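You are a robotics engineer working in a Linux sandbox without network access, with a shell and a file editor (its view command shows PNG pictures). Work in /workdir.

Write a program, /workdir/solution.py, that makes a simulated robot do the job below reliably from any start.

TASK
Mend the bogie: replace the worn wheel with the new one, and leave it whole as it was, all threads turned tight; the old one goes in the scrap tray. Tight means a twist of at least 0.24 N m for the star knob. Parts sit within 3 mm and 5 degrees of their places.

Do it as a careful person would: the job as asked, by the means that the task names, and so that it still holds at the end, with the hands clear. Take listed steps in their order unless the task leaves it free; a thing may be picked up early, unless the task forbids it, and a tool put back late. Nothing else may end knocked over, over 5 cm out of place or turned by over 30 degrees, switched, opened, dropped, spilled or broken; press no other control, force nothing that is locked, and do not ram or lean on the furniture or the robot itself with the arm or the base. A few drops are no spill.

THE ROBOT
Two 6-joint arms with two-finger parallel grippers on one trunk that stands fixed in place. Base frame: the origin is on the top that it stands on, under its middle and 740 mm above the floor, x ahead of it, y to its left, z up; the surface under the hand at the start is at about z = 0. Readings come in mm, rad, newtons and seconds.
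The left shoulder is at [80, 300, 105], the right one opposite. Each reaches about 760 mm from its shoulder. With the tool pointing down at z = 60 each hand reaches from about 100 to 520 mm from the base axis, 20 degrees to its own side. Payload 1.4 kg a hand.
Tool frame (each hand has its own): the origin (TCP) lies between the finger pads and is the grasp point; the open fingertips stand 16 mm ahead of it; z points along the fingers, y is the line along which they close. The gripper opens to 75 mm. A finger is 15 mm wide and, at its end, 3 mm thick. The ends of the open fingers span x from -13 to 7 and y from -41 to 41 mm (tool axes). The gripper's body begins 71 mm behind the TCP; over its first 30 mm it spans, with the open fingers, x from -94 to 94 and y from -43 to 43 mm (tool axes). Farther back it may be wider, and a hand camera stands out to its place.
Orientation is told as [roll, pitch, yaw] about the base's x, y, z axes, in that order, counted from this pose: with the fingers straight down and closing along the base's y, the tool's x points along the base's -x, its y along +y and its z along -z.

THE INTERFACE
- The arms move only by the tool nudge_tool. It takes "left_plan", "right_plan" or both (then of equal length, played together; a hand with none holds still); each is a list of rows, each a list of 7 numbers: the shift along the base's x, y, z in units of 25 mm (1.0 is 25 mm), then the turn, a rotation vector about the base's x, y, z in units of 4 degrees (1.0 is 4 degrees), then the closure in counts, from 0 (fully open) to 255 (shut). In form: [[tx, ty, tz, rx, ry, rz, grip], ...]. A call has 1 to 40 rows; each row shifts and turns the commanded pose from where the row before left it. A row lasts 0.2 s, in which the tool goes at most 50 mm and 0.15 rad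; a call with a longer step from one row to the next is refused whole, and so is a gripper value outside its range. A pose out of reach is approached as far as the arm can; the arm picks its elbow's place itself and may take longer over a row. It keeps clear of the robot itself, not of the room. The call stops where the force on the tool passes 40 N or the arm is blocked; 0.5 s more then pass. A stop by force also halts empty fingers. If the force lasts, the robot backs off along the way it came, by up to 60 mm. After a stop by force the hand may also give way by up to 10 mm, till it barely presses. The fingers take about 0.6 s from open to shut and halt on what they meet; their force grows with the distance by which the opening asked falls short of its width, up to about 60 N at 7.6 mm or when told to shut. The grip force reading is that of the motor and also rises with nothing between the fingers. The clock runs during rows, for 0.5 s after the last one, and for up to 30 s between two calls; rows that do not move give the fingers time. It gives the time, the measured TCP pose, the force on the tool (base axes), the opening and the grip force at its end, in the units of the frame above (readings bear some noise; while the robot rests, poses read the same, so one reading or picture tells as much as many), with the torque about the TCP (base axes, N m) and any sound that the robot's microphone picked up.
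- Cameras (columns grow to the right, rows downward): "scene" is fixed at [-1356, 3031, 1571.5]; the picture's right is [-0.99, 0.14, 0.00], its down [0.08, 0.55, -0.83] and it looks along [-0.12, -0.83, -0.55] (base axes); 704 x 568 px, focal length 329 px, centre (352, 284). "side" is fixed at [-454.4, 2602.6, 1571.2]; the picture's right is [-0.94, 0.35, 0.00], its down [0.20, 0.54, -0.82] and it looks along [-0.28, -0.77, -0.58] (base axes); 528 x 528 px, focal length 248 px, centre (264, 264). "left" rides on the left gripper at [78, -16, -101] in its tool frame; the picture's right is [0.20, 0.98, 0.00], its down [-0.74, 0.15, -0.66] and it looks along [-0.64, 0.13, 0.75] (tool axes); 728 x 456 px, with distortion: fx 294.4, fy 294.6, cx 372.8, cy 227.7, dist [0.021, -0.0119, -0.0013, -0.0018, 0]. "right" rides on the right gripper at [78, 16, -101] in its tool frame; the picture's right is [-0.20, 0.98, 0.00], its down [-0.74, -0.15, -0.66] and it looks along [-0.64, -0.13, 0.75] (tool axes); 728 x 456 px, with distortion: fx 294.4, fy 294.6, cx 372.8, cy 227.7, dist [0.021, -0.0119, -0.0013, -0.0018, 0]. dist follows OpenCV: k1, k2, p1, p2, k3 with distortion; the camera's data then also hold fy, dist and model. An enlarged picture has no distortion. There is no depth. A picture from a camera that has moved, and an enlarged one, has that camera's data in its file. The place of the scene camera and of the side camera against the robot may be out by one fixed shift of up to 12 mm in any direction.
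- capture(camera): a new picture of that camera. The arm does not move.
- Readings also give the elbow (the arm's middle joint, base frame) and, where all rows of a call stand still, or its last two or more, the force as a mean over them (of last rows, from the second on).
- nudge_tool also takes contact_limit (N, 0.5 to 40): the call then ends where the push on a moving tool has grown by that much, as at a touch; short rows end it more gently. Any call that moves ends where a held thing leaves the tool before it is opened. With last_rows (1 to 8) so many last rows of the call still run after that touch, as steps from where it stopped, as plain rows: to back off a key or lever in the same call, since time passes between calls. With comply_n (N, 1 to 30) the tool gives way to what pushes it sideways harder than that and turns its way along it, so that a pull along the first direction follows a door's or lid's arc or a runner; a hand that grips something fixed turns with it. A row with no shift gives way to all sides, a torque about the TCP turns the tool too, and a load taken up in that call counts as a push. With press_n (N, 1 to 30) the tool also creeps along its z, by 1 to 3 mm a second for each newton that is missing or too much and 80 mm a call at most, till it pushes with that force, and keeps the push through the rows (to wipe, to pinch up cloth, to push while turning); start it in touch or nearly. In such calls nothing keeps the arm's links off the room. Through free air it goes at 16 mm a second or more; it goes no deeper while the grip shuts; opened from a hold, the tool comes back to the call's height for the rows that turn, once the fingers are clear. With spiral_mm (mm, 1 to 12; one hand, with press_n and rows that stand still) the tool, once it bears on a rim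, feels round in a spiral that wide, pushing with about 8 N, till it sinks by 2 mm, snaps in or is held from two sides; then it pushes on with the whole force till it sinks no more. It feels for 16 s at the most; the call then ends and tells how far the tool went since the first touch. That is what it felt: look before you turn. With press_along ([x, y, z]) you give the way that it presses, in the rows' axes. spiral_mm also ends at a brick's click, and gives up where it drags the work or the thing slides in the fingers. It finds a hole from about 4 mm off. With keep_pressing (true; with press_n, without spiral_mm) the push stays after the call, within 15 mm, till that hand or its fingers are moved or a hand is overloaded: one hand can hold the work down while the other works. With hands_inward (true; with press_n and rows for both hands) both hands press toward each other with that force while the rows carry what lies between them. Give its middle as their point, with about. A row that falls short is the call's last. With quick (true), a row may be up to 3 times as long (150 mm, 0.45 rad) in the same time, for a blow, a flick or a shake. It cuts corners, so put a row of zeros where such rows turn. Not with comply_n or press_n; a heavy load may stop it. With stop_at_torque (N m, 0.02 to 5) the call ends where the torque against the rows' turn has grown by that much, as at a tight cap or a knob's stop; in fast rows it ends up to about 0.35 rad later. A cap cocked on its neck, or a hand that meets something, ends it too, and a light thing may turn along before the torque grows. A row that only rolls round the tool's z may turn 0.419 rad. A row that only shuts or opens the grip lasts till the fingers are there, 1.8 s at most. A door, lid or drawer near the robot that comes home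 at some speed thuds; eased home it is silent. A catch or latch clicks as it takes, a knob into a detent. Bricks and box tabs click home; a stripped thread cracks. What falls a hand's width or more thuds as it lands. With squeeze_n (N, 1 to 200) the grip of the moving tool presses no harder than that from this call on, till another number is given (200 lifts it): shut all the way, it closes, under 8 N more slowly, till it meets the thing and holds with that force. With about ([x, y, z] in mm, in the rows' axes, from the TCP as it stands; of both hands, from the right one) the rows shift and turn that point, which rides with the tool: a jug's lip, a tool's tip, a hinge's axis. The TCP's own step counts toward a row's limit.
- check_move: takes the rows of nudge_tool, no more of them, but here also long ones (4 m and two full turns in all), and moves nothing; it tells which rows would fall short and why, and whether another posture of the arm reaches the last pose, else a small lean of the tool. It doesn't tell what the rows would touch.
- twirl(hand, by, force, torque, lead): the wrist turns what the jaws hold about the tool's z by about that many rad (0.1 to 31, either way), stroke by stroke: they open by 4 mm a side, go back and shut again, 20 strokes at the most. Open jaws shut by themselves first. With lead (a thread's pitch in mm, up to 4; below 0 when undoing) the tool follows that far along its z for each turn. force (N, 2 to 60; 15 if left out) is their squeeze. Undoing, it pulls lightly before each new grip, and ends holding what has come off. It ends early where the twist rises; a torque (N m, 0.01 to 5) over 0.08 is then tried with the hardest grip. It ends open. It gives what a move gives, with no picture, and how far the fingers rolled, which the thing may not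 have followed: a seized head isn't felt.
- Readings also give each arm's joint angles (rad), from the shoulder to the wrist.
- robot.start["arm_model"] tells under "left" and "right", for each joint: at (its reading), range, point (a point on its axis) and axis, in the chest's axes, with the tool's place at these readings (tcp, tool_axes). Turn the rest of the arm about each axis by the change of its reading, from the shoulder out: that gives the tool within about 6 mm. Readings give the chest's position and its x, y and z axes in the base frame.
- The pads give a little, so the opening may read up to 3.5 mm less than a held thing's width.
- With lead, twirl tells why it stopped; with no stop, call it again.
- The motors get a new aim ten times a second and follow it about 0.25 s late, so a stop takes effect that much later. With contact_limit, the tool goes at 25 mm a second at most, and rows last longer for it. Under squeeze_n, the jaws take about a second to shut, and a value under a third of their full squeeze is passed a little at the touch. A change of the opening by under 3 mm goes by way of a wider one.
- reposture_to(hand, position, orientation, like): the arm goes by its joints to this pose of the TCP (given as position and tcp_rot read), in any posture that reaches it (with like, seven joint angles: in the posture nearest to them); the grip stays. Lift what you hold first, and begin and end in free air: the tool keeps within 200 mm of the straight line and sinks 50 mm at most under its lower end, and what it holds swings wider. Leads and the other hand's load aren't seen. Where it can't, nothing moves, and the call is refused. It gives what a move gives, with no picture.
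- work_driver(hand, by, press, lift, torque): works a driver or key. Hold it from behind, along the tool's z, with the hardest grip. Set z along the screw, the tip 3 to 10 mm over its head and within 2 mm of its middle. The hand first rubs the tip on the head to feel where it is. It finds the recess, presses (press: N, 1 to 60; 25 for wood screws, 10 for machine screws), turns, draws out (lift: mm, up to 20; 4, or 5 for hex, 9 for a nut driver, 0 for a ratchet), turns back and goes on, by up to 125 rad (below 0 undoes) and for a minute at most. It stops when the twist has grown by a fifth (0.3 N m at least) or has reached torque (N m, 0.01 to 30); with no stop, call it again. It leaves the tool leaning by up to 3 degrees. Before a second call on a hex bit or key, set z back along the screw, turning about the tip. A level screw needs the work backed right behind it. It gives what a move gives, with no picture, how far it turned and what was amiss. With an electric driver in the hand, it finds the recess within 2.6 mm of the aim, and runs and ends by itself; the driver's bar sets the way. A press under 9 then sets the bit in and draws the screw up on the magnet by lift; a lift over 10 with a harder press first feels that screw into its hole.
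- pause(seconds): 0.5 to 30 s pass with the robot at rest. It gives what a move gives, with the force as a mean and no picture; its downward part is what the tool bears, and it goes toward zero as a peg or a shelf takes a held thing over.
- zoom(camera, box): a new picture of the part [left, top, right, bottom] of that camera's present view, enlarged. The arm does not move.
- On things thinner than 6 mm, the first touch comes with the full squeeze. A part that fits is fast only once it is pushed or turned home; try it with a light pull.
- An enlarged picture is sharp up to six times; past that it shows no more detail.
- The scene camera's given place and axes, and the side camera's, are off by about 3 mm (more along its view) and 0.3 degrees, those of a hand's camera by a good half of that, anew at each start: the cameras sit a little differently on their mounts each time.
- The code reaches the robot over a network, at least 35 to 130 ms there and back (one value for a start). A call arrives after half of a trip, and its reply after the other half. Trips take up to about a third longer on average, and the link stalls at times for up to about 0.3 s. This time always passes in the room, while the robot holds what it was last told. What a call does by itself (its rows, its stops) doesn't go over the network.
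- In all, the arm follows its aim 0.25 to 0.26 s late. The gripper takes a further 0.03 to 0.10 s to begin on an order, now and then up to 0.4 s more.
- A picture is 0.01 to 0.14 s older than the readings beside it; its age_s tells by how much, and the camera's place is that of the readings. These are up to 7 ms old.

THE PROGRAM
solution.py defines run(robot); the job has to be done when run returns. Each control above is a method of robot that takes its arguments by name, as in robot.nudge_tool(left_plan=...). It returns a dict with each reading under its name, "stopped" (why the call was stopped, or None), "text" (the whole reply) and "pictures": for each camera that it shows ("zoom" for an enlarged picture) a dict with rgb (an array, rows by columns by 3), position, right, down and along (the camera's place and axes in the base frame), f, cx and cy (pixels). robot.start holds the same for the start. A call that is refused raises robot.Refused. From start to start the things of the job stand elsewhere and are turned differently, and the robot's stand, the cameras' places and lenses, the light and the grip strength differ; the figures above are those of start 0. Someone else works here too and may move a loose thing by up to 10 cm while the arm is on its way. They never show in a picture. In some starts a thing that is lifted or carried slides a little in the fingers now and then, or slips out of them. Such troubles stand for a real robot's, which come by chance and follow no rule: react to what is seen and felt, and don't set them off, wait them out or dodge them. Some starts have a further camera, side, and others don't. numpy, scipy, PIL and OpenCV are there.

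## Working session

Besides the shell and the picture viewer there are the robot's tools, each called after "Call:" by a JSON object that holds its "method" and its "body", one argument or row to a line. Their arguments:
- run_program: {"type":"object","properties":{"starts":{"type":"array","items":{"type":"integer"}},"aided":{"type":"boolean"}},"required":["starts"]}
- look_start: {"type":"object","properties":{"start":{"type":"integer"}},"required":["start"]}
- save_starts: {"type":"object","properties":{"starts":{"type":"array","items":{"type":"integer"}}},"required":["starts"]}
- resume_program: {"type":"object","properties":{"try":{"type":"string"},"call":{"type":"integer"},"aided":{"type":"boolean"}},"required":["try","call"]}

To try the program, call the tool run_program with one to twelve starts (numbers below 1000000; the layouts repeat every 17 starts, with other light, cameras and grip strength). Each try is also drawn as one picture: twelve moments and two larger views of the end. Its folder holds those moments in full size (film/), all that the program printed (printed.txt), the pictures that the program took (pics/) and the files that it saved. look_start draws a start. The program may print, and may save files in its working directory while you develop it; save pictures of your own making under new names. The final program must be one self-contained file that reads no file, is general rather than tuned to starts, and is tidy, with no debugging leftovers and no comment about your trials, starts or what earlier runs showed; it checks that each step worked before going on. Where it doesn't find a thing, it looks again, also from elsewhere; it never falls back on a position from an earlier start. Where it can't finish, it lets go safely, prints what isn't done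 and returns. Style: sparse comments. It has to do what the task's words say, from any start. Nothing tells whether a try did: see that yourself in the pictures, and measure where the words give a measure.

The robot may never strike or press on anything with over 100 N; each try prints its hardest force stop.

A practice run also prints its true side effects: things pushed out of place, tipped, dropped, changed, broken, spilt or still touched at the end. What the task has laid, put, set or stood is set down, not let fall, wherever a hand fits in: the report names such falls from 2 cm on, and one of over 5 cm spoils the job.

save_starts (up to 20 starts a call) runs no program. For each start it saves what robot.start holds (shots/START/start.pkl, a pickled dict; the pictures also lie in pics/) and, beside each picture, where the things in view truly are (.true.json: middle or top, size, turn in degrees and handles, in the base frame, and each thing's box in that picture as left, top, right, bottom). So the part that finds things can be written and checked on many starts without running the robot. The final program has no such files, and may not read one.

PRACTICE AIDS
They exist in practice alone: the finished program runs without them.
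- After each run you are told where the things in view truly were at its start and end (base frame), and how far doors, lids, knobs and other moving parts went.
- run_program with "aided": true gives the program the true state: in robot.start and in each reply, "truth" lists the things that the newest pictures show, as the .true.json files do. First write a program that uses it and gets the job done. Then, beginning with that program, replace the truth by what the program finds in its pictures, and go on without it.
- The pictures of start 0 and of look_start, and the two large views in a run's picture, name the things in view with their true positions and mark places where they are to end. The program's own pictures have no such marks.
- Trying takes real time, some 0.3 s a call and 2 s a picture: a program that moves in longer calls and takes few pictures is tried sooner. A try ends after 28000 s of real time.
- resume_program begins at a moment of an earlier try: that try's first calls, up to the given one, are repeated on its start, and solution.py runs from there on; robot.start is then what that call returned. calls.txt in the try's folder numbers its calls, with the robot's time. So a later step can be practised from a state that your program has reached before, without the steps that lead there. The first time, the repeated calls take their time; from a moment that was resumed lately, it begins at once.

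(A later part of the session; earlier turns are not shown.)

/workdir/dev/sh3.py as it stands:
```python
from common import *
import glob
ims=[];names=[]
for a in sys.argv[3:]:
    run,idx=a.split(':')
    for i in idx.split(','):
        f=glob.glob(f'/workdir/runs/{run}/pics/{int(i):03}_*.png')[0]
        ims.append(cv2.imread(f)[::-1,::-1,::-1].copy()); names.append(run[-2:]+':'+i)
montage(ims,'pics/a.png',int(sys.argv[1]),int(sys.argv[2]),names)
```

View /workdir/pics/a.png

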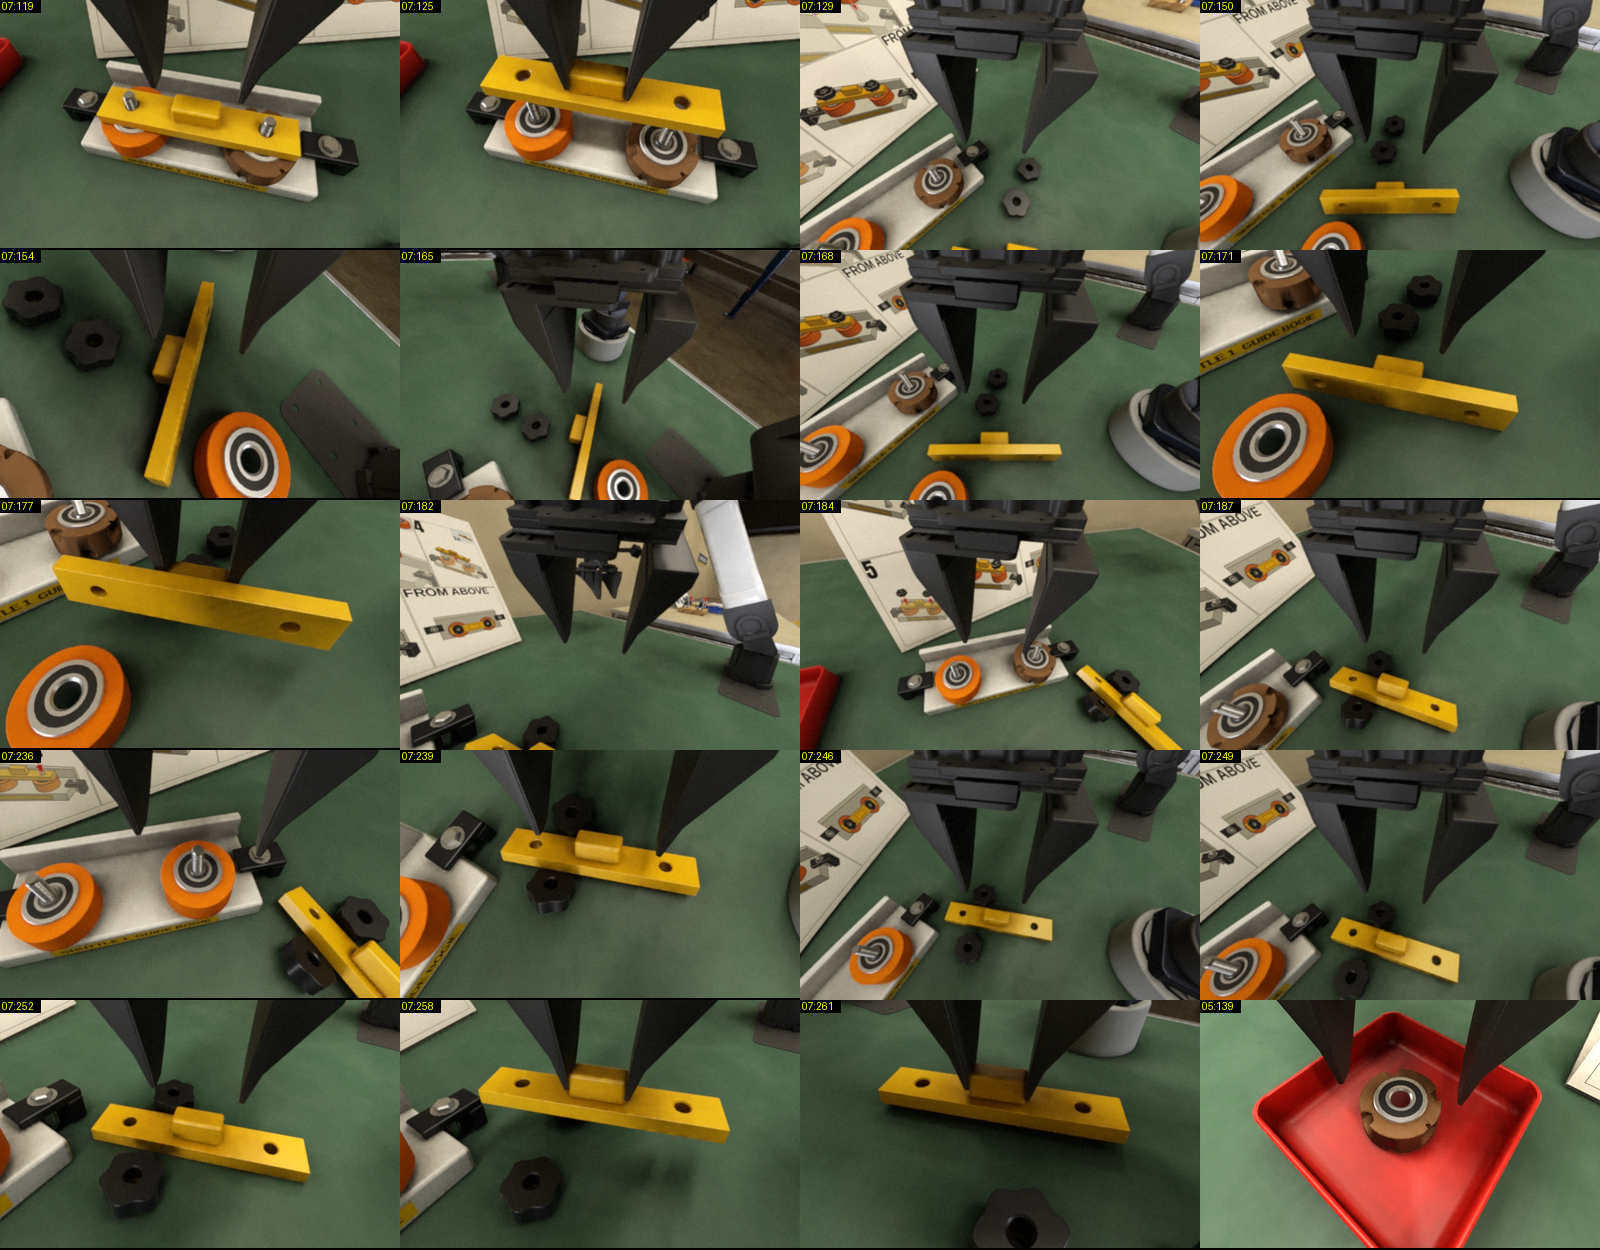

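Call:
{"method": "run_program", "body": {
  "starts": [5010,5011,5012,5013,5014,5015,5016,5017]
}}

```text
start 5010: the program ran to its end; ended at 725 s after 300 calls; force stops 0; side effects: none; picture: runs/051_start5010/film.png
truly, at the start (base frame, mm): wheel middle [418.0, -126.0, 13.0], turned -4.0 degrees; scrap tray top [309.0, 430.0, 4.0], turned -90.0 degrees; leaflet middle [583.0, 262.0, 133.0], turned -90.0 degrees; scrap tray middle [309.0, 430.0, 18.0], turned -90.0 degrees
truly, at the end (base frame, mm): wheel middle [309.0, 198.0, 38.0], turned -90.0 degrees; wheel middle [309.0, 102.0, 38.0], turned 110.0 degrees; wheel guard middle [309.0, 150.0, 65.0], turned -90.0 degrees; star knob middle [309.0, 198.0, 70.0], turned -101.0 degrees; star knob middle [309.0, 102.0, 70.0], turned 166.0 degrees; worn wheel middle [311.0, 430.0, 17.0], turned -45.0 degrees; scrap tray top [309.0, 430.0, 4.0], turned -90.0 degrees; scrap tray middle [309.0, 430.0, 18.0], turned -90.0 degrees; leaflet middle [583.0, 262.0, 133.0], turned -90.0 degrees
Done: the new wheel is in, both knobs are tight and the worn wheel is in the scrap tray.

start 5011: the program ran to its end; ended at 745 s after 341 calls; force stops 0; side effects: none; picture: runs/051_start5011/film.png
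truly, at the start (base frame, mm): wheel middle [128.0, 7.0, 13.0], turned -158.0 degrees; scrap tray top [209.0, 430.0, 4.0], turned -90.0 degrees; leaflet middle [494.0, 202.0, 133.0], turned -83.0 degrees; scrap tray middle [209.0, 430.0, 18.0], turned -90.0 degrees
truly, at the end (base frame, mm): wheel middle [209.0, 198.0, 38.0], turned -90.0 degrees; wheel middle [209.0, 102.0, 38.0], turned -123.0 degrees; wheel guard middle [209.0, 151.0, 65.0], turned -90.0 degrees; star knob middle [209.0, 198.0, 70.0], turned -31.0 degrees; star knob middle [209.0, 102.0, 70.0], turned -168.0 degrees; worn wheel middle [208.0, 430.0, 17.0], turned -35.0 degrees; scrap tray top [209.0, 430.0, 4.0], turned -90.0 degrees; scrap tray middle [209.0, 430.0, 18.0], turned -90.0 degrees; leaflet middle [494.0, 202.0, 133.0], turned -83.0 degrees
Trying again: the guard isn't in the fingers.
Done: the new wheel is in, both knobs are tight and the worn wheel is in the scrap tray.

start 5012: the program ran to its end; ended at 678 s after 323 calls; force stops 0; side effects: none; picture: runs/051_start5012/film.png
truly, at the start (base frame, mm): wheel middle [309.0, 298.0, 38.0], turned -90.0 degrees; wheel guard middle [309.0, 250.0, 65.0], turned -90.0 degrees; star knob middle [309.0, 298.0, 70.0], turned -90.0 degrees; leaflet middle [577.0, 147.0, 133.0], turned -74.0 degrees; scrap tray middle [309.0, 530.0, 18.0], turned -90.0 degrees
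truly, at the end (base frame, mm): wheel middle [309.0, 298.0, 38.0], turned -90.0 degrees; wheel middle [309.0, 202.0, 38.0], turned -120.0 degrees; wheel guard middle [309.0, 250.0, 65.0], turned -91.0 degrees; star knob middle [309.0, 298.0, 70.0], turned -75.0 degrees; star knob middle [309.0, 202.0, 70.0], turned -76.0 degrees; worn wheel middle [309.0, 530.0, 17.0], turned -29.0 degrees; scrap tray middle [309.0, 530.0, 18.0], turned -90.0 degrees
Done: the new wheel is in, both knobs are tight and the worn wheel is in the scrap tray.

start 5013: the program ran to its end; ended at 659 s after 288 calls; force stops 0; side effects: none; picture: runs/051_start5013/film.png
truly, at the start (base frame, mm): wheel middle [309.0, 248.0, 38.0], turned -90.0 degrees; scrap tray top [309.0, 480.0, 4.0], turned -90.0 degrees; leaflet middle [570.0, 230.0, 133.0], turned -101.0 degrees; scrap tray middle [309.0, 480.0, 18.0], turned -90.0 degrees
truly, at the end (base frame, mm): wheel middle [309.0, 248.0, 38.0], turned -90.0 degrees; wheel middle [309.0, 152.0, 38.0], turned -119.0 degrees; wheel guard middle [309.0, 200.0, 65.0], turned -91.0 degrees; star knob middle [309.0, 248.0, 70.0], turned -53.0 degrees; star knob middle [309.0, 152.0, 70.0], turned -136.0 degrees; worn wheel middle [309.0, 482.0, 17.0], turned -27.0 degrees; scrap tray top [309.0, 480.0, 4.0], turned -90.0 degrees; scrap tray middle [309.0, 480.0, 18.0], turned -90.0 degrees; leaflet middle [570.0, 230.0, 133.0], turned -101.0 degrees
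Done: the new wheel is in, both knobs are tight and the worn wheel is in the scrap tray.

start 5014: the simulator could not run this start; take another

start 5015: the program ran to its end; ended at 703 s after 302 calls; force stops 0; side effects: none; picture: runs/051_start5015/film.png
truly, at the start (base frame, mm): leaflet middle [536.0, 202.0, 133.0], turned -93.0 degrees; scrap tray middle [259.0, 480.0, 18.0], turned -90.0 degrees
truly, at the end (base frame, mm): wheel middle [259.0, 248.0, 38.0], turned -90.0 degrees; wheel middle [259.0, 152.0, 38.0], turned 63.0 degrees; wheel guard middle [259.0, 200.0, 65.0], turned -90.0 degrees; star knob middle [259.0, 248.0, 70.0], turned -28.0 degrees; worn wheel middle [259.0, 478.0, 17.0], turned -32.0 degrees; scrap tray middle [259.0, 480.0, 18.0], turned -90.0 degrees; leaflet middle [536.0, 202.0, 133.0], turned -93.0 degrees
Done: the new wheel is in, both knobs are tight and the worn wheel is in the scrap tray.

start 5016: the program ran to its end; ended at 712 s after 275 calls; force stops 0; side effects: none; picture: runs/051_start5016/film.png
truly, at the start (base frame, mm): leaflet middle [496.0, 206.0, 133.0], turned -106.0 degrees; scrap tray middle [259.0, 530.0, 18.0], turned -90.0 degrees
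truly, at the end (base frame, mm): wheel middle [259.0, 298.0, 38.0], turned -90.0 degrees; wheel guard middle [259.0, 250.0, 65.0], turned -91.0 degrees; star knob middle [259.0, 298.0, 70.0], turned 157.0 degrees; worn wheel middle [261.0, 529.0, 17.0], turned -17.0 degrees; scrap tray top [259.0, 530.0, 4.0], turned -90.0 degrees; scrap tray middle [259.0, 530.0, 18.0], turned -90.0 degrees; leaflet middle [496.0, 206.0, 133.0], turned -106.0 degrees
Trying again: the right knob isn't in the fingers.
Trying again: the left knob isn't in the fingers.
Done: the new wheel is in, both knobs are tight and the worn wheel is in the scrap tray.

start 5017: the program ran to its end; ended at 749 s after 323 calls; force stops 0; side effects: none; picture: runs/051_start5017/film.png
truly, at the start (base frame, mm): wheel middle [448.0, 91.0, 38.0], turned 180.0 degrees; wheel guard middle [400.0, 91.0, 65.0], turned -180.0 degrees; star knob middle [448.0, 91.0, 70.0], turned -180.0 degrees; worn wheel middle [352.0, 91.0, 38.0], turned 180.0 degrees; leaflet middle [427.0, -123.0, 133.0], turned -171.0 degrees; scrap tray middle [680.0, 91.0, 18.0], turned -180.0 degrees
truly, at the end (base frame, mm): wheel middle [448.0, 91.0, 38.0], turned 180.0 degrees; wheel middle [352.0, 91.0, 38.0], turned -146.0 degrees; wheel guard middle [401.0, 91.0, 65.0], turned 180.0 degrees; star knob middle [448.0, 91.0, 70.0], turned -85.0 degrees; star knob middle [352.0, 91.0, 70.0], turned 154.0 degrees; worn wheel middle [682.0, 89.0, 17.0], turned -163.0 degrees; scrap tray top [682.0, 90.0, 4.0], turned 180.0 degrees; leaflet middle [427.0, -123.0, 133.0], turned -171.0 degrees
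Done: the new wheel is in, both knobs are tight and the worn wheel is in the scrap tray.
```

Call:
{"method": "run_program", "body": {
  "starts": [5031]
}}

```text
start 5031: the simulator could not run this start; take another
```

```bash
cd /workdir; for d in runs/05[12]_start*; do echo -n "${d#runs/}: "; ls $d/pics 2>/dev/null| grep png | grep -v zoom | sed 's/.png//; s/_left/L/; s/_right/R/' | awk '$0+0>31' | tr '\n' ' '; echo; done; last(){ ls runs/$1/pics | grep zoom.png | tail -3 | cut -c1-3 | paste -sd,; }; OMP_NUM_THREADS=1 python3 dev/sh3.py 3 520 051_start5015:$(last 051_start5015) 051_start5016:$(last 051_start5016) 050_start5005:154 050_start5006:201,202; cmp solution.py /tmp/sol_050.py && echo same
```

```text
051_start5010: 135L 148R 150R 153R 
051_start5011: 032L 035L 037L 040L 158L 208L 211L 
051_start5012: 141L 
051_start5013: 134L 
051_start5015: 032L 034L 037L 040L 151L 
051_start5016: 073L 077L 114L 118L 146L 
051_start5017: 033L 035L 165L 
same
```

View /workdir/pics/a.png

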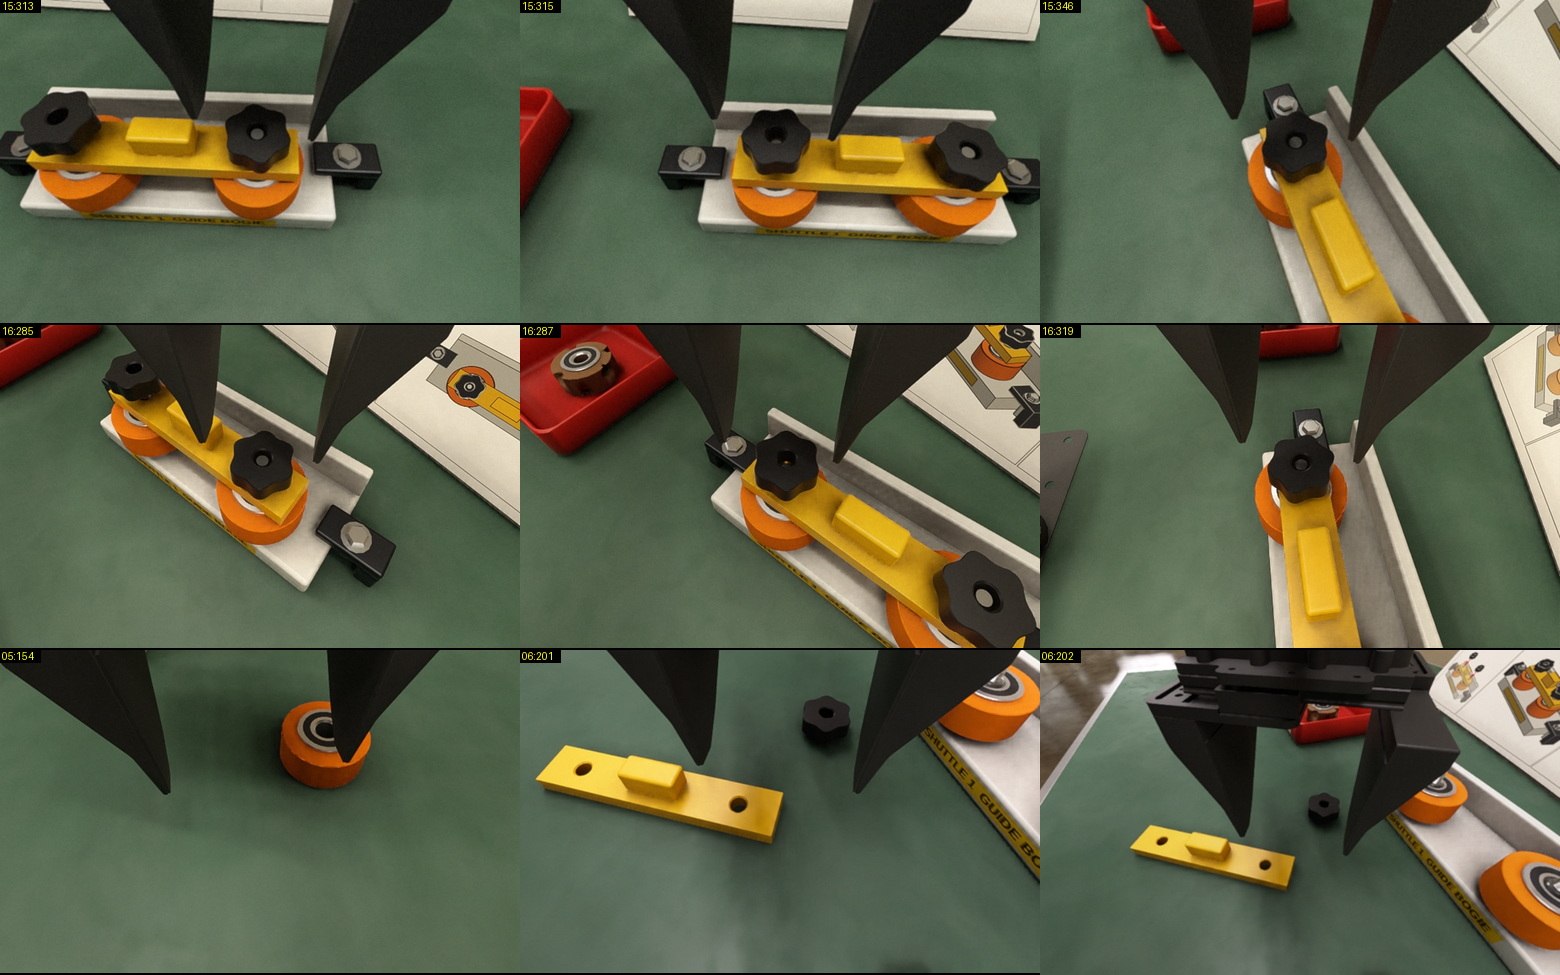

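Call:
{"method": "run_program", "body": {
  "starts": [5048,5065]
}}

```text
start 5048: the simulator could not run this start; take another

start 5065: the simulator could not run this start; take another
```

```bash
cd /workdir; cmp solution.py /tmp/sol_050.py && echo "final build in place"; grep -n "open(\|pickle\|truth\|debug\|imwrite\|^import\|^from" solution.py; grep -n "#" solution.py | grep -v -- "-----"
```

```text
final build in place
2:from functools import lru_cache
3:from itertools import product
5:import cv2
6:import numpy as np
7:from scipy.ndimage import gaussian_filter1d, maximum_filter1d
8:from scipy.spatial import ConvexHull
9:from scipy.spatial.transform import Rotation
94:# The colours that a tone may stand for, and the mean and spread of its log(r/g), log(b/g) and log brightness,
95:# with the mat as the white balance. A colour's further rows are for glare, or for what it mirrors.
290:    # Where a sheen makes both sides equally bright, the change of colour alone marks the edge.
338:# Each has its origin under its middle. The bogie's x runs through the studs, its y toward the back wall.
535:# How far each joint trails its aim by friction and sags by weight, in rad; the second at a lever of 300 mm.
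560:        # A Kalman filter's state: the joints' offsets, their backlash, and the shift of the shoulder.
796:TIGHT = 0.6  # N m as read, which leaves room for the wrist's friction over the 0.24 N m asked
798:# A grip is the pads' x and z on the part, the axis that they close along, and the width there.
799:# The first one is for working with the part, the others are for picking it up after a fall.
804:# Ways in which a part may have slid between the pads, in the tool frame.
1049:        # The readings err mostly by a turn about the TCP, so the bogie is levelled about that point.
1067:        # The leaflet stands behind the bogie, so an arm that would come from there stays at rest.
1183:                        # From the side that lets it go back the same way round.
1400:                # The fingers open under the twist, so that nothing turns the knob back.
```

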